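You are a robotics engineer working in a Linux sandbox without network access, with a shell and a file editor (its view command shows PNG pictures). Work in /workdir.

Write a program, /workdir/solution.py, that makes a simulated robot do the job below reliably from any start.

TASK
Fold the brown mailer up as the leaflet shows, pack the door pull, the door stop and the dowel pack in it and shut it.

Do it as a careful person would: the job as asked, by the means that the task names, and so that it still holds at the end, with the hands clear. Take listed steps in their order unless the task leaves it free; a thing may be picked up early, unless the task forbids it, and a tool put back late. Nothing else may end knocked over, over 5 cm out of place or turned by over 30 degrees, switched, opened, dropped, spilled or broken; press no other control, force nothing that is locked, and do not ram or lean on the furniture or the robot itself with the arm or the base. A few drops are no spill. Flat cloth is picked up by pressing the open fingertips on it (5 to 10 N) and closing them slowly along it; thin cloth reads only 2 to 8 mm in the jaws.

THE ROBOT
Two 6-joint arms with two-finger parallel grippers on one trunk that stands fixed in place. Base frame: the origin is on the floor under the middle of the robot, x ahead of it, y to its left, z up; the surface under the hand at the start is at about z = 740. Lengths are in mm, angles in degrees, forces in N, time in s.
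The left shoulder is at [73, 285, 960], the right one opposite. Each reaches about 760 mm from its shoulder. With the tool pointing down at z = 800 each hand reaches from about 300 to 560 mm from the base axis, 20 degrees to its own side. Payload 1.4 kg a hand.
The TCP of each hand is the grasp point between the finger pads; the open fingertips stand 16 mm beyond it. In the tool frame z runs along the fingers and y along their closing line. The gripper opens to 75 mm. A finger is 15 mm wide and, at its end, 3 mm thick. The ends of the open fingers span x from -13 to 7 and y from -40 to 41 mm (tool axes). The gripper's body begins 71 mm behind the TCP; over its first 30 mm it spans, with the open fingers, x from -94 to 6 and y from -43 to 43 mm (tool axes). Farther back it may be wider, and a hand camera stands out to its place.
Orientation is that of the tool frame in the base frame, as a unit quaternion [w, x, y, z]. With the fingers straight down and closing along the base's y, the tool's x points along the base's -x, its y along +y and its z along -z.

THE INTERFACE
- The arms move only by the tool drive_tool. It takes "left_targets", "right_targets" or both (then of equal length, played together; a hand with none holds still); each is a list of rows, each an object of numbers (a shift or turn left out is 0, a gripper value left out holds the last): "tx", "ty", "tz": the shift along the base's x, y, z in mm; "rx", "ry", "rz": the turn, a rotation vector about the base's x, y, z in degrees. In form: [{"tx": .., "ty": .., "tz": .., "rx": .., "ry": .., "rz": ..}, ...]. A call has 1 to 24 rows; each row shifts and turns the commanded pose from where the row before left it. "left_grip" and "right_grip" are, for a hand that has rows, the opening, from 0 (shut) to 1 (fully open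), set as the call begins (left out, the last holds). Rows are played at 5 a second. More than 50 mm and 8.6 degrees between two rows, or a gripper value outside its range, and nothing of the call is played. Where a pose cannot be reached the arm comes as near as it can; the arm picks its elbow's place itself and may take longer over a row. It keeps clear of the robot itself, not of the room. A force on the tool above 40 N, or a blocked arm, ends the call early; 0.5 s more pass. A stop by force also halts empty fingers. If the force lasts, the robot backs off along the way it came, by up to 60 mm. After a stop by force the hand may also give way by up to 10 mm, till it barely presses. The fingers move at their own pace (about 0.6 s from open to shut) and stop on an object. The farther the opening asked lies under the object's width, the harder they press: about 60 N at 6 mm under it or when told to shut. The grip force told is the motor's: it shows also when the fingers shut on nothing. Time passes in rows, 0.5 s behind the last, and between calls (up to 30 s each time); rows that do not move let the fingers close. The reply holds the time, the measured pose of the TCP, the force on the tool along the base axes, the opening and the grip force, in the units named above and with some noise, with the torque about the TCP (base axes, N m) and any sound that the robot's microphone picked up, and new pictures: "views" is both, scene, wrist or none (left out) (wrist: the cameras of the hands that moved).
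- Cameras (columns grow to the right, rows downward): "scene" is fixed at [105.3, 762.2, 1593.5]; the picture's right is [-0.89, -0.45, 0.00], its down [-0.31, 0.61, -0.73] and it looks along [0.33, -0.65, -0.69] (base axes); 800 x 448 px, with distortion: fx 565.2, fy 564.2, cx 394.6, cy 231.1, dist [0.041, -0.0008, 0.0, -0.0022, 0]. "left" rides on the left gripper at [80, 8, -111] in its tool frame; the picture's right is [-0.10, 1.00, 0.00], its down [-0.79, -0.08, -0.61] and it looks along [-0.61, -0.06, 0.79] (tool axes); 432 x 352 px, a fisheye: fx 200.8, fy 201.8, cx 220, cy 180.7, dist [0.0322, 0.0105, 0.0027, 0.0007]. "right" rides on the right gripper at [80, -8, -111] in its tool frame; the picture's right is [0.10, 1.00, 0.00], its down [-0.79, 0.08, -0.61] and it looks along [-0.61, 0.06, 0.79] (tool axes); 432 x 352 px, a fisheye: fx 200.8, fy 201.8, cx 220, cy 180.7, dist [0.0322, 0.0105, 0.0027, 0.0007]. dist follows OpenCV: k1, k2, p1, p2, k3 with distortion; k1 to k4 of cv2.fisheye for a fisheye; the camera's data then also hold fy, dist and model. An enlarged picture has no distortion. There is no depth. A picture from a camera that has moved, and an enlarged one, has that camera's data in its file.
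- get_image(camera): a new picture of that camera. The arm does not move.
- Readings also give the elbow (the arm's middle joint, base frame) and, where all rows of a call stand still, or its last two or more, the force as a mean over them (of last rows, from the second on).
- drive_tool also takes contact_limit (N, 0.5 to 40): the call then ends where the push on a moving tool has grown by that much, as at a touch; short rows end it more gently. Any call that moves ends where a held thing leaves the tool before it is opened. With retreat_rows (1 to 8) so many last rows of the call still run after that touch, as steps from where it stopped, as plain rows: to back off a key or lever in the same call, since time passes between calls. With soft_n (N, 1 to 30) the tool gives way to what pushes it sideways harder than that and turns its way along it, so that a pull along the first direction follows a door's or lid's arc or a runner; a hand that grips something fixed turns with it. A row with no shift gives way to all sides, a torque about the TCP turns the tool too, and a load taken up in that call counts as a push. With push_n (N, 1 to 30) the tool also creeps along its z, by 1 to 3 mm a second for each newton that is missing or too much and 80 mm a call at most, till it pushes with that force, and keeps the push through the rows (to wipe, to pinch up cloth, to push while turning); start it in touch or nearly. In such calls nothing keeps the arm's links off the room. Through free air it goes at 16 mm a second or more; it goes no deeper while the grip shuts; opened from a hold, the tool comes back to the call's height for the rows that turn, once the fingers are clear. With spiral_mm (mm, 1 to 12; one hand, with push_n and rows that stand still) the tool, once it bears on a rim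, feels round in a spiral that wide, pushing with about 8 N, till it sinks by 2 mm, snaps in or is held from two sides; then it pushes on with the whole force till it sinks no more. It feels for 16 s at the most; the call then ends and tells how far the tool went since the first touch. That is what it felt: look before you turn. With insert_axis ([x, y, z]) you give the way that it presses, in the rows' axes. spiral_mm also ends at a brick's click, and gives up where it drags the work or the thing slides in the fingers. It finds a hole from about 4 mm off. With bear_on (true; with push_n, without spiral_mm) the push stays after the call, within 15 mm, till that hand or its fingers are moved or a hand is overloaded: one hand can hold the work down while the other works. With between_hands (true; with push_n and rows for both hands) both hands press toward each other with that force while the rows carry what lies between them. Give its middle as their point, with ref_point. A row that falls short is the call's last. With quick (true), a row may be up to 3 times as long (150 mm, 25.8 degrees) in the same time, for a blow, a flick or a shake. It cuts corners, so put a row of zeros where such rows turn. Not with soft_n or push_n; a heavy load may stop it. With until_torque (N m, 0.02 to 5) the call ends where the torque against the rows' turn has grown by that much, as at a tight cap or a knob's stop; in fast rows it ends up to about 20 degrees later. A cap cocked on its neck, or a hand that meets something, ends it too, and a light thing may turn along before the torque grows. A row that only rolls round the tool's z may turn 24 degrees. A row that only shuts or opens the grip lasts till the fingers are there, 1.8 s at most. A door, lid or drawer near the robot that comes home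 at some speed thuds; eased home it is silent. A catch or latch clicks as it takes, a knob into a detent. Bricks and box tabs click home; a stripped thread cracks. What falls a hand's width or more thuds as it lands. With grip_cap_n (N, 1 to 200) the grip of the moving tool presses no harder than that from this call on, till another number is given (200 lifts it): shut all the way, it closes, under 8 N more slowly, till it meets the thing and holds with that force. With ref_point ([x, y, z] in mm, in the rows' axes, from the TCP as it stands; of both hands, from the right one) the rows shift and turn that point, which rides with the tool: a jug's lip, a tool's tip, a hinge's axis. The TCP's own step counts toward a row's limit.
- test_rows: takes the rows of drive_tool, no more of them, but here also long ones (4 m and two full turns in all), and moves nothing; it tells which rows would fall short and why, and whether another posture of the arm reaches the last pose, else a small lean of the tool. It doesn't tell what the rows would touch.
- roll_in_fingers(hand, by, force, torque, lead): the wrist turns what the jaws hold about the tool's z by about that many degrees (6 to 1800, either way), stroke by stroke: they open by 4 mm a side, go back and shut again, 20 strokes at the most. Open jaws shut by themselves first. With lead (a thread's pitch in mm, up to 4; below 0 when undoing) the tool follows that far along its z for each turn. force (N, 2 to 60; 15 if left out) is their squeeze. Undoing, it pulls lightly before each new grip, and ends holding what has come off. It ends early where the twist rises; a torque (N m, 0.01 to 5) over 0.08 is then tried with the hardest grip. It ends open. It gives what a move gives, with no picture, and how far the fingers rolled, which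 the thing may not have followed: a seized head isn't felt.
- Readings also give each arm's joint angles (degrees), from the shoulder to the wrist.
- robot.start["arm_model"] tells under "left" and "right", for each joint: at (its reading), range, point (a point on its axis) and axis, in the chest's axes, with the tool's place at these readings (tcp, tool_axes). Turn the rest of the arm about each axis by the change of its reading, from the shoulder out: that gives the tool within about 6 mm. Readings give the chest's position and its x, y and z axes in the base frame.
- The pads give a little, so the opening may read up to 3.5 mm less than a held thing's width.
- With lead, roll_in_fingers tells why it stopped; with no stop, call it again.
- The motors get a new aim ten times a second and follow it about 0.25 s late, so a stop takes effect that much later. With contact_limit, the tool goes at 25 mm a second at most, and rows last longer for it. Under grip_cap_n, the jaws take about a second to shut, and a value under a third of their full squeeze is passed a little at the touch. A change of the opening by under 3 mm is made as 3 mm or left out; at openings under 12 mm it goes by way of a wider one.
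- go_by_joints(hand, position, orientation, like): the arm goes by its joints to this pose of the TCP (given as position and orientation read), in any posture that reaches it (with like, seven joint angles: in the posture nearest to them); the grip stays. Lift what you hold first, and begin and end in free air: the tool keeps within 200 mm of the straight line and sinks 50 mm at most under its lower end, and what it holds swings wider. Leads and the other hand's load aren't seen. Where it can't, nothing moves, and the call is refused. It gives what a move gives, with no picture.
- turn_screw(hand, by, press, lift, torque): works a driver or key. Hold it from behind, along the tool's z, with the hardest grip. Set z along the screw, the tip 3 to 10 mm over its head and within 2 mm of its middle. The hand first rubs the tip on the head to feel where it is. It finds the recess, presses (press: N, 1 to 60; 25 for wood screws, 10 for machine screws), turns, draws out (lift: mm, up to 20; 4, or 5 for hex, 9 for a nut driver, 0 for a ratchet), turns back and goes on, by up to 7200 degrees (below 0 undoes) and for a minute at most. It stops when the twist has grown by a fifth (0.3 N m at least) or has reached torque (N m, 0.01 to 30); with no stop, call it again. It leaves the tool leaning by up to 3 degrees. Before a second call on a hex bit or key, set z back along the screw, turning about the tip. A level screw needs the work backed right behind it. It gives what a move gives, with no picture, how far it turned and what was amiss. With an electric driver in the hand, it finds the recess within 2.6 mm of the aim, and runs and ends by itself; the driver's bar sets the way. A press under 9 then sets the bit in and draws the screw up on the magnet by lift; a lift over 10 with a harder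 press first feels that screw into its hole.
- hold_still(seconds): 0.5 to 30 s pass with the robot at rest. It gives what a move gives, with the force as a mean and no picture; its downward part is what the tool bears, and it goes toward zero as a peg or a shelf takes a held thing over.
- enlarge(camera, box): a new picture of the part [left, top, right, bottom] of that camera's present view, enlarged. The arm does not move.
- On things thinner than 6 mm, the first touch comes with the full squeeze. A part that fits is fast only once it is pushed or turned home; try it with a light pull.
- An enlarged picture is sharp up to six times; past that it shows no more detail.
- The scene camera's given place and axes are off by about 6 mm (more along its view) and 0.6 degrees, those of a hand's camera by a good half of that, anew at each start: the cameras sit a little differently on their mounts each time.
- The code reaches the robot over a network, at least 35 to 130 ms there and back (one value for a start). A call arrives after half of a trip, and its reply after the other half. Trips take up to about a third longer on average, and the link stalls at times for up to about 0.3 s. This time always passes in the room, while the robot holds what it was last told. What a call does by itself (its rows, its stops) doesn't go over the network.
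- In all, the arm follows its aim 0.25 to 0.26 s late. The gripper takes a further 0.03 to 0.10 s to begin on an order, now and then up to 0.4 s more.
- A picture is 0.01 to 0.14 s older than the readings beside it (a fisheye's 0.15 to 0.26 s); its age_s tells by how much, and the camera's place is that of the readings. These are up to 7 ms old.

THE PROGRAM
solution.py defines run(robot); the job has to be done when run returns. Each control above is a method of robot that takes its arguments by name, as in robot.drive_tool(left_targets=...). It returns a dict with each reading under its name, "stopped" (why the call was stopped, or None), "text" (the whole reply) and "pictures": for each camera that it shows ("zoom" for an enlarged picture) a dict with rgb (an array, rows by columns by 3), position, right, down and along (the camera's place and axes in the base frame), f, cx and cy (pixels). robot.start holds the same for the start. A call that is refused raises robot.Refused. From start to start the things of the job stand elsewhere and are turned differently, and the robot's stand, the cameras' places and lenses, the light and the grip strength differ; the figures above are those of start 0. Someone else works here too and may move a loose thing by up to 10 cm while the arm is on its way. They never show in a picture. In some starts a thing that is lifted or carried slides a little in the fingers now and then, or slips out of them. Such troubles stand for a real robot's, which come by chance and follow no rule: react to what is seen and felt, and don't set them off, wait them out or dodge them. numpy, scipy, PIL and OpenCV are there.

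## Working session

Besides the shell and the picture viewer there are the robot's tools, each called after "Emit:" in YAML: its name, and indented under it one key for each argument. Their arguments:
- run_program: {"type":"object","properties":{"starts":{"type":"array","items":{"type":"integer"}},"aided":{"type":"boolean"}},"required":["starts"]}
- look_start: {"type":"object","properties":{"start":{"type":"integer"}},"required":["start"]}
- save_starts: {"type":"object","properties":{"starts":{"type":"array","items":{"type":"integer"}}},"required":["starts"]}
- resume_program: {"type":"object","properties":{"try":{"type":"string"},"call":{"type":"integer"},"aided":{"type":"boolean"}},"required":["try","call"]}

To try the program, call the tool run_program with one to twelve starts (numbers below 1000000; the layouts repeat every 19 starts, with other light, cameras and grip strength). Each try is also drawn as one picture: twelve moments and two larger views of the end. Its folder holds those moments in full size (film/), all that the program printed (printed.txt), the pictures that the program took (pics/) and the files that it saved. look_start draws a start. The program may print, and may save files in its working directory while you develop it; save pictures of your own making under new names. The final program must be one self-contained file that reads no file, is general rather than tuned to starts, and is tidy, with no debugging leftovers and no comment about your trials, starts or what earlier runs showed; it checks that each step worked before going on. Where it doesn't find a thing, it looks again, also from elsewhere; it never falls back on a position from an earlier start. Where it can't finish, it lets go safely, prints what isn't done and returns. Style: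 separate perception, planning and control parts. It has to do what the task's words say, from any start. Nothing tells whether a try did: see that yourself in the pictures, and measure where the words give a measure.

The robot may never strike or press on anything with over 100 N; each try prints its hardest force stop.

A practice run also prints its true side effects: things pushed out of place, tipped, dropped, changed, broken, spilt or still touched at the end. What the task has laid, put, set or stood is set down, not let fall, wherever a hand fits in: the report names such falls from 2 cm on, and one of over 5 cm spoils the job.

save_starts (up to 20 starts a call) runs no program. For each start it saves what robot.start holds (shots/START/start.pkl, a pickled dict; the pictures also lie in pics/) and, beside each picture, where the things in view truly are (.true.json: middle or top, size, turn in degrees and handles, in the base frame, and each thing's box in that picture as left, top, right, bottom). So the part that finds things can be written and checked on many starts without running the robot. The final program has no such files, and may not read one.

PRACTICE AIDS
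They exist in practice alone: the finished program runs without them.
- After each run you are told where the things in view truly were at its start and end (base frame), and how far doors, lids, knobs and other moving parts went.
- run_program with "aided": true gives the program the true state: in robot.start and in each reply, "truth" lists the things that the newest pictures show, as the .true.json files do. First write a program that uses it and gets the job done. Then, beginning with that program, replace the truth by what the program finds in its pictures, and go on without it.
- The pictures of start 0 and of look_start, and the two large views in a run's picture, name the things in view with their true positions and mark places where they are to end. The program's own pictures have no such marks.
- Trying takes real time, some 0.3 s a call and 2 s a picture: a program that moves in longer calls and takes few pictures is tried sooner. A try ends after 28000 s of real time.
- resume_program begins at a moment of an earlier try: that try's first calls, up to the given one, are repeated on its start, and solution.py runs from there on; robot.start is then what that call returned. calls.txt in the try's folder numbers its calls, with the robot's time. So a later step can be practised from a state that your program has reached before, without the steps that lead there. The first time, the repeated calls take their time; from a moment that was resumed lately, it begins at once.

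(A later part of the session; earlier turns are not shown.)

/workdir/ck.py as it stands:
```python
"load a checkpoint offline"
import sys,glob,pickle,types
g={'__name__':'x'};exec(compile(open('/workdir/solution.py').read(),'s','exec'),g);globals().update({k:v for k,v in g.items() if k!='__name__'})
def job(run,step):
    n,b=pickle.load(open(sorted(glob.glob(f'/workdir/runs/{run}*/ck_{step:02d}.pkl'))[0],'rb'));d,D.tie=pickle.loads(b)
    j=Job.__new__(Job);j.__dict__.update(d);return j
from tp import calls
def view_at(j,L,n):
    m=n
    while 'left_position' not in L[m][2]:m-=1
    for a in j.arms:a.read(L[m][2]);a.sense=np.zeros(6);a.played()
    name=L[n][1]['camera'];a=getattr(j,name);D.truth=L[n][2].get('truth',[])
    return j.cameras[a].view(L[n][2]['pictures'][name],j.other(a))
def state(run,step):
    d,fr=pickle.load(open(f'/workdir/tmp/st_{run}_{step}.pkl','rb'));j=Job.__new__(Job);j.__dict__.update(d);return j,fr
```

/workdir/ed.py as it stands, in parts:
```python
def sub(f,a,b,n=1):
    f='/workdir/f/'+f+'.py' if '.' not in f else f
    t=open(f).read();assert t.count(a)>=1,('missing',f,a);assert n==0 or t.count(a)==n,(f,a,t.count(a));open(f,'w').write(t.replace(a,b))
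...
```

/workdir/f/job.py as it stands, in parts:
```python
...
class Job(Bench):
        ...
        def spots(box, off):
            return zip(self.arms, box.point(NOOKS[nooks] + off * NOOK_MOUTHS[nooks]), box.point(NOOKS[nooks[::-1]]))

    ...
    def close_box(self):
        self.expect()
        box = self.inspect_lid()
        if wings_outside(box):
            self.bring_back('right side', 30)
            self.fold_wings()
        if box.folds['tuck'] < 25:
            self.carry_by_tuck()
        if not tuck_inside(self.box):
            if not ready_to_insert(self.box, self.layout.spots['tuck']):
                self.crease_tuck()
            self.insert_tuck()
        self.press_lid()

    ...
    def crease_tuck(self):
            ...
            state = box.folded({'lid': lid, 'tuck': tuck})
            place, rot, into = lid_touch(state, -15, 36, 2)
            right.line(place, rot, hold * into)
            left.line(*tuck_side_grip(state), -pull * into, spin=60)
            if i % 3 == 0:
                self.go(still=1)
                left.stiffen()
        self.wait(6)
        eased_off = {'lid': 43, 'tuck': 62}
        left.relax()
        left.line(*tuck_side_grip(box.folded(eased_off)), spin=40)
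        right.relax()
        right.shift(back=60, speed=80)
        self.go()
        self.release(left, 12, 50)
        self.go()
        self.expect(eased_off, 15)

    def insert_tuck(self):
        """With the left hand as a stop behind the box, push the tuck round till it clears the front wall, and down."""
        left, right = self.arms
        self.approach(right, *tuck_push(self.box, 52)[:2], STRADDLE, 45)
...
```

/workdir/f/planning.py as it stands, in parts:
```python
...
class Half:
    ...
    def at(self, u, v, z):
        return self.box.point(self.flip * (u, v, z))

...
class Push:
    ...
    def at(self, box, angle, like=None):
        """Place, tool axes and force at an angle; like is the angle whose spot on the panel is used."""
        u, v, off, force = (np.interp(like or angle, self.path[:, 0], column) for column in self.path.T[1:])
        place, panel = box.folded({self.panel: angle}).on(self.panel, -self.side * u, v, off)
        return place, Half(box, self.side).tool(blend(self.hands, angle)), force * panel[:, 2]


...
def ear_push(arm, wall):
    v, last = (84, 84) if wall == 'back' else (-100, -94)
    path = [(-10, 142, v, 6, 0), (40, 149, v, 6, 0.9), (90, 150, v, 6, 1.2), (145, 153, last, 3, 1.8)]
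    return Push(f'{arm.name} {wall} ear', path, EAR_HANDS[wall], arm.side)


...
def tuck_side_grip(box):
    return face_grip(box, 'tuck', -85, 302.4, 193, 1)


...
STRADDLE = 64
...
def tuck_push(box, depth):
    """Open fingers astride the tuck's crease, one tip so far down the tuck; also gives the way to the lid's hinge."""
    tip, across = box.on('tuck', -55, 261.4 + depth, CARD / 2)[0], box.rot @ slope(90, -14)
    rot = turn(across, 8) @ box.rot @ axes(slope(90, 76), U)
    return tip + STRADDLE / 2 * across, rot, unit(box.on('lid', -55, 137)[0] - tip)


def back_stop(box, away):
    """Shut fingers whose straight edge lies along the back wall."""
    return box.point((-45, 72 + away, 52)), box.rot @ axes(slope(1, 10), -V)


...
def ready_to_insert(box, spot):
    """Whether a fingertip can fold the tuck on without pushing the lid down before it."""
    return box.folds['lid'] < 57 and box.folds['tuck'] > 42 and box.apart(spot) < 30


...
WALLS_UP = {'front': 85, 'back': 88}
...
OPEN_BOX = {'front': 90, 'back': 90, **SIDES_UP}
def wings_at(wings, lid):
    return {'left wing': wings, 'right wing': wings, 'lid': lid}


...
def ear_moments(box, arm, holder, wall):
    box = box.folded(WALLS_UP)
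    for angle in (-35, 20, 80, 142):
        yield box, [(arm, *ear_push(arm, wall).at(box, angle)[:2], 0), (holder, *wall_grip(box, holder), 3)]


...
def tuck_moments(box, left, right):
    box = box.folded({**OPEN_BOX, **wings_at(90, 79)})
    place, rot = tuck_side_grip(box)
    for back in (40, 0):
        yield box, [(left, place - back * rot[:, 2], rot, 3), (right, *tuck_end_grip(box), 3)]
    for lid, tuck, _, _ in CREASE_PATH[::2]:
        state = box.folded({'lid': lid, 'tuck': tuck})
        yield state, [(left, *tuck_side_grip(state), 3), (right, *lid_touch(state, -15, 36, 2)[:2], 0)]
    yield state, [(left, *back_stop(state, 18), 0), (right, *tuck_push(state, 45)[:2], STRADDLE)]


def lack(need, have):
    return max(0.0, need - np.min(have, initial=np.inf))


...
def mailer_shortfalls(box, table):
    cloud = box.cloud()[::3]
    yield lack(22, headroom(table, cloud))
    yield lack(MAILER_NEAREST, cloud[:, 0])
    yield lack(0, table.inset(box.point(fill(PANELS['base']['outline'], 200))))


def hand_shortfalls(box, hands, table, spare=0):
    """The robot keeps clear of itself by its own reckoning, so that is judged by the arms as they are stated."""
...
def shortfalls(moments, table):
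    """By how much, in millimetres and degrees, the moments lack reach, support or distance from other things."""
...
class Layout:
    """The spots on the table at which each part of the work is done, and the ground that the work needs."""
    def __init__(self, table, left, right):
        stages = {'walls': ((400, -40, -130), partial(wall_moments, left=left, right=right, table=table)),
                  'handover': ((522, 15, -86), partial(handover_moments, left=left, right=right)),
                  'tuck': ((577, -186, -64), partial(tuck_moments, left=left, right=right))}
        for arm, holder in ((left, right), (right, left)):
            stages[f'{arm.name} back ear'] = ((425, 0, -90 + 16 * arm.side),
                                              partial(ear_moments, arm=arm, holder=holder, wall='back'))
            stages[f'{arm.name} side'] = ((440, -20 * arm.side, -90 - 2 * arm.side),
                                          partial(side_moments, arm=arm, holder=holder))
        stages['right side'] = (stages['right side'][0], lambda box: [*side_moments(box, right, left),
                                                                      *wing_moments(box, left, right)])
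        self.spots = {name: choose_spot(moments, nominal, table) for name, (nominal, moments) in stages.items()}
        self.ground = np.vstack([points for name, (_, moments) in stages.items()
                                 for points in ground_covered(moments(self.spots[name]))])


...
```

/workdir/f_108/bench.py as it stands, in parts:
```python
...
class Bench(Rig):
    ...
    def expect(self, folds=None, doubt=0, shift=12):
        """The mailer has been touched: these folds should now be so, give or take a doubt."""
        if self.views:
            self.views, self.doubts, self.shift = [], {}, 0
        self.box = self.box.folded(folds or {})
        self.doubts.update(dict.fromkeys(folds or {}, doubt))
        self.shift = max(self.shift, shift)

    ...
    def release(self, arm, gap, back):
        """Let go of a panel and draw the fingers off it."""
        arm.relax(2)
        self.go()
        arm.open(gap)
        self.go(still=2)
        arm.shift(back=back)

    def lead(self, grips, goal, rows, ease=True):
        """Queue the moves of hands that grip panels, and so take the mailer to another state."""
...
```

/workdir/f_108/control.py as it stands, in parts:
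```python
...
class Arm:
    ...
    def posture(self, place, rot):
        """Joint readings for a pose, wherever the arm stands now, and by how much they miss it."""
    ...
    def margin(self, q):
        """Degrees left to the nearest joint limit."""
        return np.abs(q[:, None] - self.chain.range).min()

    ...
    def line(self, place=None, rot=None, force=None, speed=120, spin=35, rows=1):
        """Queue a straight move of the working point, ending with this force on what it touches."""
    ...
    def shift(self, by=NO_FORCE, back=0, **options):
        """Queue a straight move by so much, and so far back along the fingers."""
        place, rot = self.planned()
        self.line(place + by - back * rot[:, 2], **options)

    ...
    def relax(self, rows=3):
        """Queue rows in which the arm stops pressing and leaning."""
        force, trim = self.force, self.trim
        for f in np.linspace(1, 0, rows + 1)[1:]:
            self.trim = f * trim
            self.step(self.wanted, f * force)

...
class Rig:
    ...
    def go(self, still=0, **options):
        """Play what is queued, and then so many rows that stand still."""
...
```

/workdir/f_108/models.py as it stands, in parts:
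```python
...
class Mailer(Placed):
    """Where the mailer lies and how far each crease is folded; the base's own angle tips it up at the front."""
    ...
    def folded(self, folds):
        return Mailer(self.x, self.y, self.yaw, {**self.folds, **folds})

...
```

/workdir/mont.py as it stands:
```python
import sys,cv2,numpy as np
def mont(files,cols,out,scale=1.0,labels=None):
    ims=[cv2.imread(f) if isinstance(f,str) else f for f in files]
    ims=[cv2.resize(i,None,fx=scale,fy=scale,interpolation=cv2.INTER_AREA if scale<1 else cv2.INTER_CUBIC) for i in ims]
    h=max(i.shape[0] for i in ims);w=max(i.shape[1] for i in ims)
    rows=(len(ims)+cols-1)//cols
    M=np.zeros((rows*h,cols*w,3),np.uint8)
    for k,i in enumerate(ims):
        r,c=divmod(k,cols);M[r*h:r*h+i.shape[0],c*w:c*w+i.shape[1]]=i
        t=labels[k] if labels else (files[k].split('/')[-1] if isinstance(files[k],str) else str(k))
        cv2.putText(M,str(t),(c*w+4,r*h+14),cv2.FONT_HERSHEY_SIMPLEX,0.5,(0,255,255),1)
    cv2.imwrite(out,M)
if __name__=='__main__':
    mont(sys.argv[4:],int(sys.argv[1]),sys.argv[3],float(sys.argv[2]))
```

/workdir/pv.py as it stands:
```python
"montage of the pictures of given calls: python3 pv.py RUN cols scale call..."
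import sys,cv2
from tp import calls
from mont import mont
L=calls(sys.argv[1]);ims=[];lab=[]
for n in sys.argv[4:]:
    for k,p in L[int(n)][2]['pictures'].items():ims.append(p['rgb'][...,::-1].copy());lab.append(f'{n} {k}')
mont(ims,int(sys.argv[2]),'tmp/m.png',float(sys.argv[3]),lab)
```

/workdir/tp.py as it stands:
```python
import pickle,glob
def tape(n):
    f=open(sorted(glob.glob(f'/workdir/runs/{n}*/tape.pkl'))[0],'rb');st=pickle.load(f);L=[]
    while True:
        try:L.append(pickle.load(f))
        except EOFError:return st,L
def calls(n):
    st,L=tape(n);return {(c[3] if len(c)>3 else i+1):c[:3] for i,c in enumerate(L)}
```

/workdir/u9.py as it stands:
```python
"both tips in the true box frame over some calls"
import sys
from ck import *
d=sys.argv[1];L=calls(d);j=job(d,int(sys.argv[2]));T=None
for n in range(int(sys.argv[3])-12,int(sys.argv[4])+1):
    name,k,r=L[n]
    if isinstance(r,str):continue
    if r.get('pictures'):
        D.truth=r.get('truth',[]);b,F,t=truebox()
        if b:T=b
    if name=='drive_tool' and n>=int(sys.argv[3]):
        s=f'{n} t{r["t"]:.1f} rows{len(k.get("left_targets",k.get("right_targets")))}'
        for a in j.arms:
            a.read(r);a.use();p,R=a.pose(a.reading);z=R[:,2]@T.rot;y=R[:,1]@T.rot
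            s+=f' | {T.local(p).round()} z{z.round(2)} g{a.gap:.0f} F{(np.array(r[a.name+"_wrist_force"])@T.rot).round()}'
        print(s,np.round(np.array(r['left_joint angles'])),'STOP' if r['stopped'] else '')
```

```bash
cd /workdir; cat > v2.py <<'E'
from ck import *
j=job('108_start31',19);l,r=j.arms
for yaw in (-70,-64,-58,-52):
  print('yaw',yaw)
  for y in (-216,-186,-156):
    s=f'{y}'
    for x in (532,547,562,577,592):
        b=Mailer(x,y,yaw);ms=list(tuck_moments(b,l,r));t=[max(hand_shortfalls(bb,h,j.table)) for bb,h in ms]
        st=b.folded({**OPEN_BOX,**wings_at(90,43),'tuck':62});q,m=l.posture(*tuck_side_grip(st))
        ins=max(max(hand_shortfalls(st,[(l,*back_stop(st,0),0),(r,*tuck_push(st.folded({'lid':a,'tuck':c}),d)[:2],STRADDLE)],j.table)) for a,c,d in ((50,55,97),(46,90,48),(70,116,44)))
        s+=f' | {max(t[:-1]):3.0f}@{np.argmax(t[:-1])} e{m+lack(5,l.margin(q)):2.0f} i{ins:2.0f} J{l.posture(*back_stop(b,18))[0][2]:3.0f}'
    print(s)
E
python3 v2.py; for r in 108_start49 108_start54 107_start34 107_start37; do grep -h "spots walls" runs/$r/dbg.txt | grep -o "tuck([^)]*)"; sh g.sh $r 19 100 | grep "see.*tuck=" | head -2; done; sed -n '/def lead/,/^    def /p' f/bench.py
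```

```text
yaw -70
-216 |   1@0 e 0 i 0 J 40 |   0@0 e 0 i 0 J 20 |   0@0 e 0 i 0 J 13 |   0@0 e 0 i21 J 13 |   0@3 e 0 i43 J 13
-186 |  15@0 e 0 i 0 J 50 |  11@0 e 0 i 0 J 39 |   6@0 e 0 i 0 J 13 |   1@0 e 0 i 1 J 13 |   0@0 e 0 i23 J 13
-156 |  27@0 e 0 i 0 J 57 |  22@0 e 0 i 0 J 48 |  17@0 e 0 i 0 J 36 |  11@0 e 0 i 0 J 13 |   5@0 e 0 i 6 J 13
yaw -64
-216 |  21@0 e 0 i 0 J 57 |  17@0 e 0 i 0 J 49 |  13@0 e 0 i 0 J 38 |   9@0 e 0 i 0 J 14 |   6@0 e 0 i 4 J 13
-186 |  16@0 e 0 i 0 J 64 |   9@0 e 0 i 0 J 57 |   4@0 e 0 i 0 J 49 |   0@1 e 0 i 0 J 37 |   0@2 e 0 i 0 J 13
-156 |  28@0 e 0 i 0 J 70 |  19@0 e 0 i 0 J 63 |  10@0 e 0 i 0 J 56 |   5@0 e 0 i 0 J 47 |   0@3 e 0 i 0 J 34
yaw -58
-216 |  50@0 e 0 i 0 J 69 |  46@0 e 0 i 0 J 63 |  42@0 e 0 i 0 J 56 |  39@0 e 0 i 0 J 48 |  35@0 e 0 i 0 J 36
-186 |  31@0 e 0 i 0 J 75 |  28@0 e 0 i 0 J 70 |  24@0 e 0 i 0 J 63 |  21@0 e 0 i 0 J 56 |  19@0 e 0 i 0 J 47
-156 |  37@0 e 0 i 0 J 80 |  28@0 e 0 i 0 J 75 |  19@0 e 0 i 0 J 69 |  10@0 e 0 i 0 J 62 |   5@0 e 0 i 0 J 54
yaw -52
-216 |  60@0 e 0 i 9 J 79 |  67@0 e 0 i10 J 74 |  69@0 e 0 i11 J 68 |  66@0 e 0 i13 J 61 |  63@0 e 0 i15 J 54
-186 |  59@0 e 0 i 0 J 84 |  56@0 e 0 i 0 J 79 |  53@0 e 0 i 2 J 74 |  50@0 e 0 i 3 J 68 |  47@0 e 0 i 4 J 61
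-156 |  45@0 e 0 i 0 J 89 |  38@0 e 0 i 0 J 84 |  35@0 e 0 i 0 J 79 |  33@0 e 0 i 0 J 73 |  31@0 e 0 i 0 J 67
tuck(577,-186,-64)
[641] see q 0.96 581 -180 -65 d [ 1.8 -2.3] -0.4 lid=49(48) tuck=55(56)
[644] see q 0.97 580 -182 -64 d [2.4 0.4] -1.4 lid=50(48) tuck=53(56)
tuck(577,-186,-64)
[664] see q 0.98 577 -184 -64 d [-0.6 -3.6] 0.1 lid=47(46) tuck=54(57) Rw=97(91)
[667] see q 0.94 575 -186 -63 d [ 0.1 -1.8] -0.6 lid=47(46) tuck=53(57) Rw=97(91)
tuck(577,-186,-64)
[537] see q 0.99 581 -184 -64 d [ 0.3 -0.6] 0.1 lid=46(44) tuck=53(58) Rw=93(88) Lw=89(88)
[541] see q 0.98 580 -185 -64 d [1.  0.5] -0.2 lid=47(44) tuck=52(58) Rw=93(88) Lw=89(88)
tuck(577,-201,-64)
[510] see lid/159 tuck/12 Rw/13 Lw/58 q 0.91 444 32 -87 d [2.4 2.9] -0.9 tuck=-8(-0) Rw=12(1)
[526] see lid/157 tuck/13 Rw/9 Lw/45 q 0.93 445 44 -87 d [2.3 2.6] -0.5 tuck=-11(-0)
    def lead(self, grips, goal, rows, ease=True):
        """Queue the moves of hands that grip panels, and so take the mailer to another state."""
        start, poses = self.box, {arm: arm.planned() for arm in grips}
        for part in eased(rows) if ease else np.arange(1, rows + 1) / rows:
            state = start.toward(goal, part)
            for arm, panel in grips.items():
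                arm.row(*riding(poses[arm], start.frames[panel], state.frames[panel]), NO_FORCE)
        self.box = goal
        self.expect()

    def back_away(self, arm):
```

```bash
cd /workdir; python3 - <<'E'
from ed import *
sub('f/planning.py','''    yield state, [(left, *back_stop(state, 18), 0), (right, *tuck_push(state, 45)[:2], STRADDLE)]
''','''

def insert_moments(box, left, right):
    box = box.folded({**OPEN_BOX, **wings_at(90, 45), 'tuck': 60})
    yield box, [(left, *tuck_side_grip(box), 3)]
    yield box, [(left, *back_stop(box, 45), 0), (right, *tuck_push(box, 97)[:2], STRADDLE)]
    box = box.folded({'lid': 70, 'tuck': 116})
    yield box, [(left, *back_stop(box, 0), 0), (right, *tuck_push(box, 45)[:2], STRADDLE)]
''')
sub('f/planning.py','''partial(tuck_moments, left=left, right=right))}''','''partial(tuck_moments, left=left, right=right)),
                  'insert': ((562, -182, -60), partial(insert_moments, left=left, right=right))}''')
sub('f/job.py',"ready_to_insert(self.box, self.layout.spots['tuck'])","ready_to_insert(self.box, self.layout.spots['insert'])")
sub('f/job.py','''        eased_off = {'lid': 43, 'tuck': 62}
        left.relax()
        left.line(*tuck_side_grip(box.folded(eased_off)), spin=40)
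        right.relax()
        right.shift(back=60, speed=80)
        self.go()
        self.release(left, 12, 50)
        self.go()
        self.expect(eased_off, 15)
''','''        eased_off = {'lid': 43, 'tuck': 62}
        self.box = box.folded(eased_off)
        left.relax()
        left.line(*tuck_side_grip(self.box), spin=40)
        right.relax()
        right.shift(back=60, speed=80)
        self.go()
        self.lead({left: 'tuck'}, self.layout.spots['insert'].folded(self.box.folds), 6)
        self.go(still=1)
        self.release(left, 12, 50)
        self.go()
        self.expect(eased_off, 15, 22)
''')
E
python3 mk.py; sed -n '/    def expect/,/    def doubt/p' f/bench.py; cat > v2.py <<'E'
from ck import *
import time
for s in (26,31,34,36,38,40,44,47,48,49,51,54):
    j=job(f'108_start{s}',2);t=time.time();y=Layout(j.table,*j.arms);print(s,{k:(round(b.x),round(b.y),round(b.yaw)) for k,b in y.spots.items() if k in('tuck','insert','handover')},round(time.time()-t,1),round(sum(shortfalls(insert_moments(y.spots['insert'],*j.arms),j.table))))
E
python3 v2.py; sh g.sh 108_start31 "" 170 | grep -v "true d" | sed -n '/^\[24[0-9]\]/,/== 10/p' | head -24
```

```text
    def expect(self, folds=None, doubt=0, shift=12):
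        """The mailer has been touched: these folds should now be so, give or take a doubt."""
        if self.views:
            self.views, self.doubts, self.shift = [], {}, 0
        self.box = self.box.folded(folds or {})
        self.doubts.update(dict.fromkeys(folds or {}, doubt))
        self.shift = max(self.shift, shift)

    def doubt(self, doubts):
26 {'handover': (522, 15, -86), 'tuck': (577, -186, -64), 'insert': (562, -182, -60)} 4.1 0
31 {'handover': (522, 15, -86), 'tuck': (577, -186, -64), 'insert': (562, -182, -60)} 1.1 0
34 {'handover': (522, 15, -86), 'tuck': (577, -186, -64), 'insert': (562, -182, -60)} 0.7 0
36 {'handover': (522, 15, -86), 'tuck': (577, -186, -64), 'insert': (562, -182, -60)} 0.8 0
38 {'handover': (522, 15, -86), 'tuck': (577, -171, -64), 'insert': (562, -182, -60)} 2.4 0
40 {'handover': (522, 0, -86), 'tuck': (592, -186, -64), 'insert': (562, -197, -60)} 14.1 0
44 {'handover': (522, 15, -86), 'tuck': (577, -186, -64), 'insert': (562, -182, -60)} 0.6 0
47 {'handover': (522, 15, -86), 'tuck': (592, -186, -64), 'insert': (562, -182, -60)} 1.2 0
48 {'handover': (522, 15, -86), 'tuck': (592, -186, -64), 'insert': (562, -182, -60)} 13.7 0
49 {'handover': (522, 15, -86), 'tuck': (577, -186, -64), 'insert': (562, -182, -60)} 8.1 0
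51 {'handover': (522, 15, -86), 'tuck': (577, -186, -70), 'insert': (562, -182, -60)} 0.7 0
54 {'handover': (522, 15, -86), 'tuck': (577, -186, -64), 'insert': (562, -182, -60)} 14.7 0
[243] see q 0.86 425 1 -106 d [-0.3 -1. ] 0.6 front=83(82) back=84(83) Rbe=-19 Lbe=-13(-16)
[250] see Rbe/21 q 0.93 432 2 -107 d [-1.7  6.2] -0.4 front=88(86) back=84(83) Rbe=-16 Lbe=-14(-16)
[251] STOP stopped in row 24 (right hand): the force on the tool passed its limit at 40 N (the readings are from after the stop); the commanded pose is now the measured o
[251] SETBACK a move was cut short ['fold_ear:2664', 'new:3040', 'go:1280', 'play:1297']
[251]  l tip [-51.2 -73.6  48.7] err [0. 0. 0.] [0. 0. 0.] gap 2.7
[251]  r tip [156.5 172.4  37.6] err [0. 0. 0.] [0. 0. 0.] gap 0.0
[252]  TRUE 426 2 -106.1 tilt 0 back=83 front=86 Lbe=-16 Rbe=-16
[253] STOP stopped in row 4 (right hand): the force on the tool passed its limit at 40 N (the readings are from after the stop); the commanded pose is now the measured on
[263] see front/53 back/46 lid/11 tuck/1 Rfe/7 Rbe/8 Rw/3 Lfe/14 Lbe/21 Lw/30 q 0.94 430 4 -108 d [-1.1 -0.4] 0.4 front=79(82) back=83(82) Rbe=-16 Lbe=-16(-16)
[265] see front/112 back/239 lid/158 tuck/47 Rfe/12 Rbe/12 Rw/20 Lfe/48 Lbe/31 Lw/25 q 0.93 429 3 -108 d [ 0.2 -1.3] 0.4 front=82(82) back=84(82) Rbe=-17 Lbe=-15(-16)
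[272] see Rbe/23 q 0.95 431 2 -106 d [-3.8  4. ] 0.2 front=88(86) back=83(82) Rbe=-16 Lbe=-16(-16)
[282] see Rbe/17 back/97 q 0.94 429 1 -106 d [-2.4  3.6] 0.1 front=87(86) back=75(74) Rbe=91 Lbe=-15(-16)
[282] == 11 fold the right front ear in  t=686 cpu=51
[286] see Rfe/13 q 0.97 457 2 -89 d [-1.3  4.1] -0.4 front=84(84) back=75(75) Rbe=92 Lbe=-15(-16)
[294] see Rfe/16 back/24 q 0.97 459 4 -87 d [0.2 3.9] 0.2 front=82(84) back=75(75) Rfe=87(88) Rbe=92 Lbe=-16(-16)
[294] == 12 fold the left back ear in  t=721 cpu=54
[300] see q 0.97 459 4 -87 d [0.1 4. ] 0.1 front=79(82) back=75(75) Rfe=88(88) Rbe=92(92) Lfe=4(-1) Lbe=-16
[302] see q 0.91 458 4 -87 d [-0.3  3.4] 0.2 front=80(82) back=77(75) Rfe=88(88) Rbe=93(92) Lfe=4(-1) Lbe=-15
[311] see Lbe/22 q 0.93 419 -7 -75 d [-0.9 -1.9] -0.9 front=88(88) back=75(75) Rfe=89(88) Rbe=93(92) Lbe=-15
[320] see Lbe/21 back/37 q 0.93 421 -7 -75 d [-0.1 -0.2] -0.5 front=87(88) back=72(72) Rfe=89(88) Rbe=93(92) Lbe=84
[320] == 13 fold the left front ear in  t=789 cpu=58
[325] see Lfe/10 q 0.91 444 -19 -92 d [-0.9 -1. ] 0.0 front=84(86) back=71(72) Rfe=89(88) Rbe=93(92) Lbe=88(84)
[327] see Lfe/21 q 0.94 445 -19 -92 d [-1.1 -0.6] -0.1 front=83(86) back=72(72) Rfe=88(88) Rbe=93(92) Lbe=87(84)
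[335] see Lfe/13 back/23 q 0.93 446 -20 -93 d [-0.9  0.3] 0.3 front=82(86) back=69(72) Rfe=88(88) Rbe=94(92) Lfe=88(87) Lbe=87(84)
```

```bash
cd /workdir; python3 u9.py 108_start31 10 246 256 | cut -c1-150; python3 - <<'E'
from tp import calls
import numpy as np
L=calls('108_start31')
for n in (251,253):
    k=L[n][1];print(n,L[n][2]['text'][:600].replace('\n',' | '));print(np.round([[r[a] for a in ('tx','ty','tz','rx','ry','rz')] for r in k['right_targets']][-5:]),L[n][2]['right_joint angles'])
E
python3 pv.py 108_start31 2 1 252 250
```

```text
246 t591.5 rows8 | [-53. -66.  50.] z[ 0.6  0.1 -0.8] g3 F[ 1. -3.  0.] | [499. -40. 223.] z[-0. -0. -1.] g0 F[-0.  3.  1.] [ 23.  30.   0. 111.  29. 
247 t592.7 rows3 | [-55. -66.  50.] z[ 0.6  0.1 -0.8] g3 F[ 1. -3.  1.] | [499. -40. 223.] z[-0. -0. -1.] g0 F[0. 3. 1.] [ 23.  30.   0. 111.  30.  54
248 t594.0 rows4 | [-56. -68.  48.] z[ 0.6  0.  -0.8] g3 F[ 1. -1.  7.] | [499. -40. 222.] z[-0. -0. -1.] g0 F[0. 2. 0.] [ 23.  30.   0. 111.  30.  54
249 t599.1 rows22 | [-55. -68.  48.] z[ 0.6  0.  -0.8] g3 F[-1.  0.  9.] | [ 88.  18. 217.] z[-0.1  0.1 -1. ] g0 F[-0. -0.  1.] [ 23.  30.   0. 111.  
251 t605.4 rows24 | [-53. -67.  49.] z[ 0.6  0.1 -0.8] g3 F[ 0. -1.  3.] | [156. 178.  38.] z[-0.9 -0.2 -0.5] g0 F[  3. -12.   8.] [ 23.  30.   0. 111
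253 t607.2 rows4 | [-53. -67.  49.] z[ 0.6  0.1 -0.8] g3 F[ 0. -1.  1.] | [159. 169.  27.] z[-0.9 -0.2 -0.4] g0 F[-1. -7.  1.] [ 23.  30.   0. 111.  2
254 t608.6 rows4 | [-53. -67.  49.] z[ 0.6  0.1 -0.8] g3 F[ 0. -2. -1.] | [162. 169.  21.] z[-0.9 -0.2 -0.4] g0 F[ 1.  5. -0.] [ 23.  30.   0. 111.  3
255 t610.0 rows3 | [-53. -67.  49.] z[ 0.6  0.1 -0.8] g15 F[-1. -1.  0.] | [162. 170.  21.] z[-0.9 -0.2 -0.4] g0 F[-1.  4. -0.] [ 23.  30.   0. 111.  
256 t612.4 rows9 | [-103.  -67.  163.] z[ 0.6  0.1 -0.8] g15 F[-0.  1. -1.] | [162. 170.  21.] z[-0.9 -0.2 -0.4] g0 F[-0.  5. -1.] [ 15.  19.   0.  98
251 t: 605.4 | left_position: [390.1, 92.2, 802.1] | left_orientation: [0.222, 0.77, 0.551, -0.231] | left_wrist_force: [-1.0, 0.2, 3.0] | left_wrist_torque: [0.19, -0.08, -0.01] | left_finger_gap: 2.7 | left_gripper_force: 34.6 | left_joint angles: [22.8, 30.3, 0.0, 111.1, 29.4, 53.7, -82.9] | left_elbow: [201.1, 241.0, 1188.1] | right_position: [563.2, -189.8, 784.6] | right_orientation: [0.141, -0.191, 0.842, 0.485] | right_wrist_force: [-12.3, 0.1, 8.1] | right_wrist_torque: [-0.01, -0.44, 0.1] | right_finger_gap: 0.0 | right_gripper_force: 0.0 | right_joint angles: [-2.8, 84.4, 0.0, 25.5, 69.2, 29.3, -28.0] | right_elbow: [
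[[ -2.  14. -26.   1.   1.   2.]
 [ -3.  12. -21.   0.   1.   1.]
 [ -3.   8. -15.   0.   1.   1.]
 [ -2.   5.  -9.   0.   0.   1.]
 [ -1.   2.  -3.   0.   0.   0.]] [-2.8, 84.4, 0.0, 25.5, 69.2, 29.3, -28.0]
253 t: 607.2 | left_position: [390.3, 92.1, 802.4] | left_orientation: [0.222, 0.77, 0.551, -0.231] | left_wrist_force: [-0.9, 0.2, 0.8] | left_wrist_torque: [0.13, -0.1, -0.03] | left_finger_gap: 2.7 | left_gripper_force: 35.0 | left_joint angles: [22.8, 30.3, 0.0, 111.1, 29.4, 53.6, -82.9] | left_elbow: [201.1, 241.0, 1188.1] | right_position: [553.0, -191.5, 771.9] | right_orientation: [0.136, -0.171, 0.828, 0.517] | right_wrist_force: [-6.3, 2.8, 1.4] | right_wrist_torque: [0.07, -0.11, 0.04] | right_finger_gap: 0.0 | right_gripper_force: 0.1 | right_joint angles: [-3.9, 83.3, 0.0, 33.3, 65.1, 25.4, -28.2] | right_elbow: [34
[[  0.   1.   1.  -0.  -0.   0.]
 [  0.   0.   0.   0.   0.   0.]
 [ -3. -12.   4.  -0.   1.  -0.]
 [ -1.  -7.  11.  -0.  -0.  -0.]] [-3.9, 83.3, 0.0, 33.3, 65.1, 25.4, -28.2]
```

View /workdir/tmp/m.png

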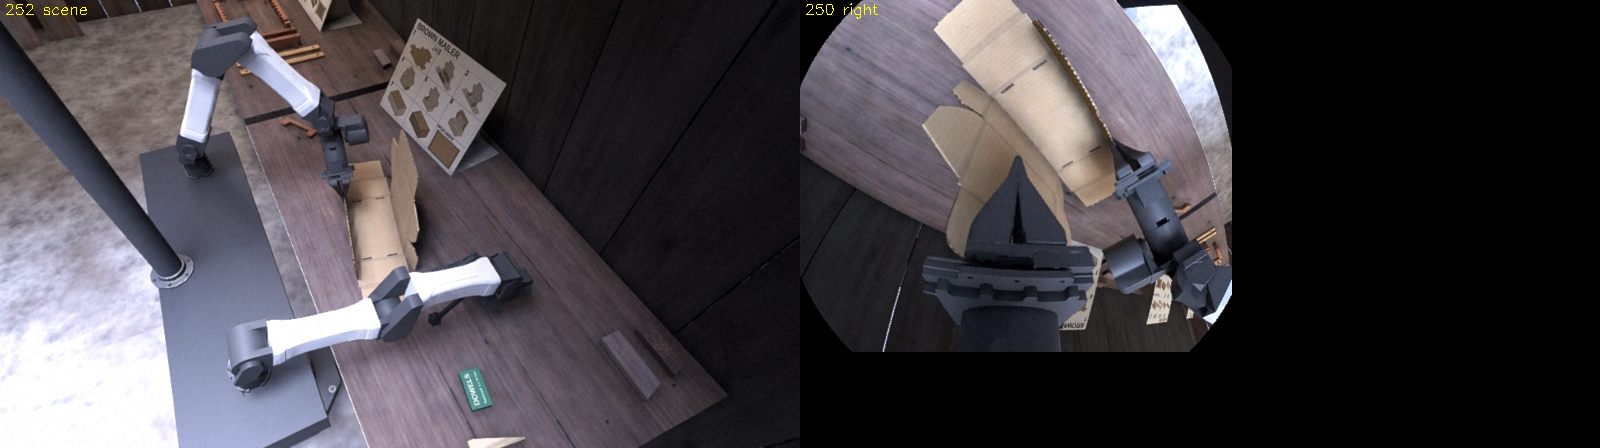

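```bash
cd /workdir; cat > v2.py <<'E'
from ck import *
j=job('108_start31',10);l,r=j.arms
for x in (395,410,425,432):
  for yaw in (-106,-112,-118):
    b=Mailer(x,0,yaw).folded(WALLS_UP);p,R,_=ear_push(r,'back').at(b,-30)
    print(x,yaw,[round(r.posture(p-d*R[:,2],R)[0][2]) for d in (35,21,0)],[round(max(hand_shortfalls(*m,j.table))) for m in ear_moments(b,r,l,'back')],round(max(mailer_shortfalls(b,j.table))))
import glob
for d in sorted(glob.glob('runs/108_*')):
    L=calls(d[5:]);o=[]
    for n,(name,k,rr) in L.items():
        if name=='drive_tool' and not isinstance(rr,str):
            for a in ('left','right'):
                if a+'_targets' in k and rr[a+'_joint angles'][3]<33:o.append(f'{n}{a[0]}:{rr[a+"_joint angles"][3]:.0f}')
    print(d[5:],' '.join(o[:22]))
E
python3 v2.py
```

```text
395 -106 [58, 61, 65] [0, 0, 0, 0] 0
395 -112 [78, 80, 83] [0, 0, 0, 0] 0
395 -118 [94, 96, 98] [0, 0, 3, 4] 0
410 -106 [48, 52, 56] [0, 0, 0, 0] 0
410 -112 [72, 74, 77] [0, 0, 0, 0] 0
410 -118 [89, 91, 93] [0, 0, 0, 0] 0
425 -106 [35, 40, 46] [0, 0, 0, 0] 0
425 -112 [65, 67, 70] [0, 0, 0, 0] 0
425 -118 [84, 86, 88] [0, 0, 0, 0] 0
432 -106 [25, 33, 40] [0, 0, 0, 0] 0
432 -112 [61, 64, 67] [0, 0, 0, 0] 0
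432 -118 [82, 83, 86] [0, 0, 0, 0] 0
108_start26 73r:24 75r:29 76r:23 77r:32 78r:22 81r:22
108_start31 251r:26 273r:27 312l:32 553r:28 607l:24 611l:23 612l:18 613l:18
108_start34 253r:30
108_start36 252r:30
108_start38 
108_start40 
108_start44 
108_start47 252r:30
108_start48 88r:33 242r:28 244r:33 289l:30 576r:32 577r:31 578r:30 579r:29 580r:28 606r:30 607r:32 608r:30 609r:29 610r:30 611r:29 612r:28 613r:28
108_start49 251l:18 252l:17 557r:19 558r:21 559r:30
108_start51 
108_start54 199l:18 200l:17 253l:27 289r:32 589r:20 591r:23 592r:18 593r:24 594r:21 595r:27 596r:24 597r:22
```

```bash
cd /workdir; for r in 108_start49 108_start54; do sh g.sh $r "" 160 | grep -v "true d" | sed -n '/== 6/,/== 10/p' | grep -v "^\[[0-9]*\] see.*Rfe/"; done; sed -n '/^def base_hold/,/^def /p' f/planning.py
```

```text
[151] == 6 lift the front wall  t=322 cpu=27
[153] see front/44 q 0.94 426 -65 -138 d [-0.4 -1.7] -0.4 
[164] see front/5 q 0.95 432 -71 -138 d [-0.4 -1.2] -0.1 front=13(0) Lfe=-6(0)
[166] see front/30 q 0.97 432 -70 -138 d [-0.3 -2. ] -0.1 front=5(0) Lfe=-6(0)
[166] SETBACK the front wall did not stay lifted ['lift_wall:2511']
[166]  l tip [-224.6 -524.3  221.2] err [ 1.7 -1.4  1.2] [-0.3 -0.2 -0.1] gap 0.0
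[166]  r tip [ 31.4 -84.6 215.4] err [-0.7 -0.1 -0.6] [-0.1 -0.2  0.1] gap 74.9
[167]  TRUE 433 -72 -137.9 tilt 0 
[172] see front/1 q 0.98 433 -72 -138 d [-0.3 -0.1] -0.0 front=5(0) Lfe=-6(0)
[174] see front/4 q 0.98 433 -71 -138 d [-0.2 -0.4] -0.1 front=5(0) Lfe=-6(0)
[176] see front/51 q 0.96 432 -71 -138 d [-0.4 -1.3] -0.1 front=4(0) Lfe=-6(0)
[178] see front/73 q 0.93 432 -70 -138 d [-0.2 -1.9] -0.2 Lfe=-6(0)
[191] see front/28 q 0.97 439 -76 -138 d [-0.7 -0. ] -0.9 front=28(31) Lfe=-4(0)
[191] == 7 lift the back wall  t=409 cpu=31
[193] see front/127 back/417 q 0.90 440 -77 -138 d [-0.7  0.7] -0.8 front=29(31)
[207] see back/146 base+back/39 q 0.94 442 -75 -138 d [-2.1  0.8] -0.5 front=29(31) back=22(20) Rbe=16(-1) Lfe=-5
[207] == 8 fold the back wall up  t=447 cpu=33
[210] see back/350 base+back/198 q 0.96 440 -75 -138 d [-1.6 -0.5] -0.5 front=27(31) back=22(20)
[213] see back/666 q 0.82 0.22 0.95 0.93 441 -76 -138 d [-1.2 -0.9] -0.4 front=26(28) back=21(20)
[228] see back/269 Lbe/2 Rbe/18 q 0.98 443 -75 -138 d [-3.3  0.5] -0.1 front=25(28) back=88(87) Rbe=-13(-15)
[228] == 9 fold the front wall up  t=511 cpu=43
[231] see back/367 Lbe/2 Rbe/26 q 0.83 442 -75 -138 d [-2.7 -0.2] -0.1 front=25(28) back=88(87) Rbe=-13(-15)
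[240] see front/101 q 0.29 0.58 0.81 0.47 461 -88 -151 d [ 0.  -4.4] -0.5 front=50(53) back=79(82) lid=5(0) Rfe=6(0) Rbe=-14(-15)
[240] SETBACK the front wall did not stay up ['fold_front_wall:2609']
[240]  l tip [  35.9 -119.   222.9] err [-2.7  1.  -1. ] [ 0.1  0.4 -0. ] gap 0.0
[240]  r tip [370.9 235.9 219.4] err [ 3.   1.2 -0.6] [ 0.6 -0.6 -0.1] gap 0.0
[241]  TRUE 463 -92 -150.9 tilt 0 back=82 front=53 Rbe=-15
[254] STOP stopped in row 13 (left hand): the arm was blocked; the commanded pose is now the measured one []
[254] SETBACK a move was cut short ['fold_front_wall:2602', 'new:3040', 'go:1280', 'play:1297']
[254]  l tip [ -64.  -124.   116.7] err [0. 0. 0.] [0. 0. 0.] gap 0.0
[254]  r tip [40.  28.9  2.3] err [0. 0. 0.] [0. 0. 0.] gap 0.0
[255]  TRUE 469 -97 -154.9 tilt 0 back=82 front=83 Lbe=-15 Rbe=-15
[263] == 10 fold the right back ear in  t=631 cpu=61
[143] == 6 lift the front wall  t=305 cpu=32
[145] see front/53 q 0.98 468 -90 -145 d [ 1.8 -1.3] 0.2 
[159] see front/11 q 0.99 470 -94 -145 d [ 1.3 -3.1] -0.1 front=8(7)
[161] see front/69 q 0.98 470 -94 -145 d [ 1.1 -2.9] -0.2 front=7(7)
[161] SETBACK the front wall did not stay lifted ['lift_wall:2511']
[161]  l tip [-144.1 -589.6  221. ] err [ 1.8 -2.4  1. ] [-0.4  0.2  0.2] gap 0.0
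[161]  r tip [ 58.4 -95.8 204.9] err [ 0.3  1.1 -1.9] [-0.  -0.3  0.2] gap 74.8
[162]  TRUE 473 -95 -144.5 tilt 0 front=7
[167] see front/10 q 0.99 471 -95 -145 d [ 1.8 -1. ] -0.2 front=10(7)
[169] see front/12 q 0.99 470 -95 -145 d [ 2.4 -1.8] -0.3 front=9(7)
[171] see front/86 q 0.98 470 -95 -145 d [ 2.5 -2.1] -0.3 front=8(7)
[183] see front/29 q 0.99 471 -95 -145 d [ 1.2 -1.2] -0.3 front=34(36)
[183] == 7 lift the back wall  t=391 cpu=35
[185] see front/137 back/454 q 0.98 471 -96 -145 d [ 1.5 -0.6] -0.2 front=35(36)
[197] see back/167 base+back/117 q 0.98 474 -97 -145 d [-0.2 -4.3] -0.3 base=21 front=34(36) back=21(21)
[197] == 8 fold the back wall up  t=425 cpu=36
[201] see back/376 base+back/277 q 0.98 474 -98 -145 d [ 0.5 -3.8] -0.2 base=21 front=34(36) back=21(21)
[205] see q 0.94 482 -107 -144 d [1.3 2.2] 0.1 front=34(22) back=23(22)
[220] see back/255 Lbe/0 Rbe/22 q 0.93 482 -96 -146 d [ 2.3 -0.8] -0.3 front=31(26) back=45(44) Rw=0(24) Lbe=28
[220] SETBACK the back wall did not stay up ['fold_back_wall:2578']
[220]  l tip [-124.4 -600.4  222.6] err [ 1.9 -1.6  2.6] [-0.4  0.5 -0.1] gap 0.0
[220]  r tip [ 71.   27.3 212.1] err [-1.4  1.5 -0.9] [ 0.2 -0.   0.1] gap 0.0
[221]  TRUE 485 -96 -145.5 tilt 0 back=44 front=26 Rw=24
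[247] see back/296 Lbe/2 Rbe/14 q 0.96 485 -95 -146 d [-0.  -0.4] 0.8 front=27(26) back=89(90) Rbe=-23(-25) Rw=24(24)
[247] == 9 fold the front wall up  t=567 cpu=54
[250] see back/395 Lbe/3 Rbe/14 q 0.89 484 -96 -146 d [0.9 0. ] 0.8 front=25(26) back=90(90) Rbe=-24(-25) Rw=24(24)
[259] see front/87 q 0.96 485 -96 -146 d [ 0.7 -0.9] 0.5 front=79(84) back=87(88) Rbe=-24(-25) Rw=29(23) Lbe=-16
[259] == 10 fold the right back ear in  t=613 cpu=58
def base_hold(box, wall, above=0):
    """Where the other hand holds the base down while a wall is pushed up."""
    spot, rot = ((-37, -37), hand(68, 44, -101)) if wall == 'back' else ((38, 26), hand(165, 76, -15))
    place, base = box.on('base', *spot, -CARD / 2 - above)
    return place, base @ rot


def face_grip(box, panel, u, v, angle, side):
```

```bash
cd /workdir && ls && wc -l f/*.py && grep -n "def " f/job.py | head -100
```

```text
a1.py
a2.py
a3.py
a4.py
a5.py
a6.py
b.sh
base.py
blk.py
build.py
check.py
ck.py
core.py
ctl.py
d.sh
d2.sh
dev.py
devf.py
devx.py
dry.py
dset.py
e1.py
e10.py
e11.py
e2.py
e3.py
e4.py
e5.py
e6.py
e7.py
e8.py
e9.py
e_1.py
e_2.py
e_self.py
e_self2.py
e_v.py
ed.py
f
f_091
f_099
f_102
f_106
f_108
f_old1
g.sh
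g1.py
g10.py
g11.py
g12.py
g13.py
g14.py
g15.py
g16.py
g17.py
g18.py
g19.py
g2.py
g20.py
g21.py
g22.py
g23.py
g24.py
g25.py
g26.py
g27.py
g28.py
g29.py
g3.py
g30.py
g31.py
g32.py
g33.py
g34.py
g35.py
g36.py
g37.py
g38.py
g4.py
g40.py
g41.py
g42.py
g5.py
g6.py
g7.py
g8.py
g9.py
geo.py
kin.py
lag.py
mk.py
mkset.py
model.py
mont.py
motion.py
motion_new.py
opt.py
opt2.py
ov.py
pics
pv.py
rc.py
rp.py
runs
s.sh
s17.py
shots
sight.py
solution.py
start0
steps.py
sv.py
t1.py
t2.py
t_b.py
t_e.py
t_h.py
t_n.py
t_p.py
t_pk.py
t_r.py
t_r2.py
t_s.py
t_s2.py
t_s3.py
t_s4.py
t_s5.py
t_s6.py
t_s7.py
t_sl.py
t_sq.py
t_tk.py
t_tq.py
t_v.py
t_v2.py
t_w.py
t_w2.py
t_y.py
tab.py
tape.py
tev.py
tfit.py
tmap.py
tmp
tp.py
tplan.py
tplan2.py
tplan3.py
tsr.py
tv.py
tv2.py
tz.py
u1.py
u10.py
u2.py
u3.py
u4.py
u5.py
u6.py
u7.py
u8.py
u9.py
v.sh
v1.py
v2.py
vis.py
wset.py
x1.py
x10.py
x11.py
x12.py
x2.py
x3.py
x4.py
x5.py
x6.py
x7.py
x8.py
x9.py
y1.py
y2.py
y3.py
y4.py
y5.py
y6.py
y7.py
y8.py
y9.py
z1.py
z2.py
   234 f/bench.py
   396 f/control.py
   136 f/geometry.py
   797 f/job.py
   213 f/models.py
   636 f/perception.py
   608 f/planning.py
  3020 total
9:    def __init__(self, robot):
13:    def steps(self):
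31:    def attempt(self, step, panels):
41:    def recover(self, panels):
56:    def look_round(self):
65:    def ground(self):
73:    def in_the_way(self, ware):
76:    def clear_away(self, name):
82:    def within_reach(self, name):
93:    def drag(self, arm, ware, shift, rot):
108:    def park(self, ware):
113:    def pack(self, name):
137:    def way_in(self, ware):
142:    def transfer(self, arm, ware, way):
157:    def put_back(self, arm, ware, way):
168:    def take(self, arm, ware, way):
198:    def holds(arm, ware):
201:    def set_down(self, arm, ware, way, lean):
222:    def slide_blank(self, tolerance=24):
236:    def stroke(self, nooks, path):
237:        def spots(box, off):
271:    def lift_wall(self, wall):
310:    def pry(self, arm, pinch, crease, tilt, seconds, gap):
322:    def sweep(self, arm, push, box, start, end, like=None):
330:    def hold_base(self, arm, wall, force):
343:    def fold_back_wall(self):
389:    def fold_front_wall(self):
420:    def hold_wall(self, arm, spot, angle):
434:    def bring_back(self, spot, tolerance):
444:    def grip_wall(self, arm, way=None):
452:    def carry_to(self, spot, angle):
458:    def let_go_of_wall(self):
465:    def fold_ear(self, arm, wall):
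488:    def right_back_wall(self, arm):
509:    def rolled(self, arm):
513:    def fold_side(self, arm):
521:    def roll_side(self, arm):
576:    def rub_side(self, arm):
591:    def click_side(self, arm):
612:    def close_box(self):
626:    def inspect_lid(self):
632:    def leave_wing(self, arm):
639:    def fold_wings(self):
666:    def carry_by_tuck(self):
682:    def crease_tuck(self):
734:    def insert_tuck(self):
770:    def press_lid(self):
788:def run(robot):
```

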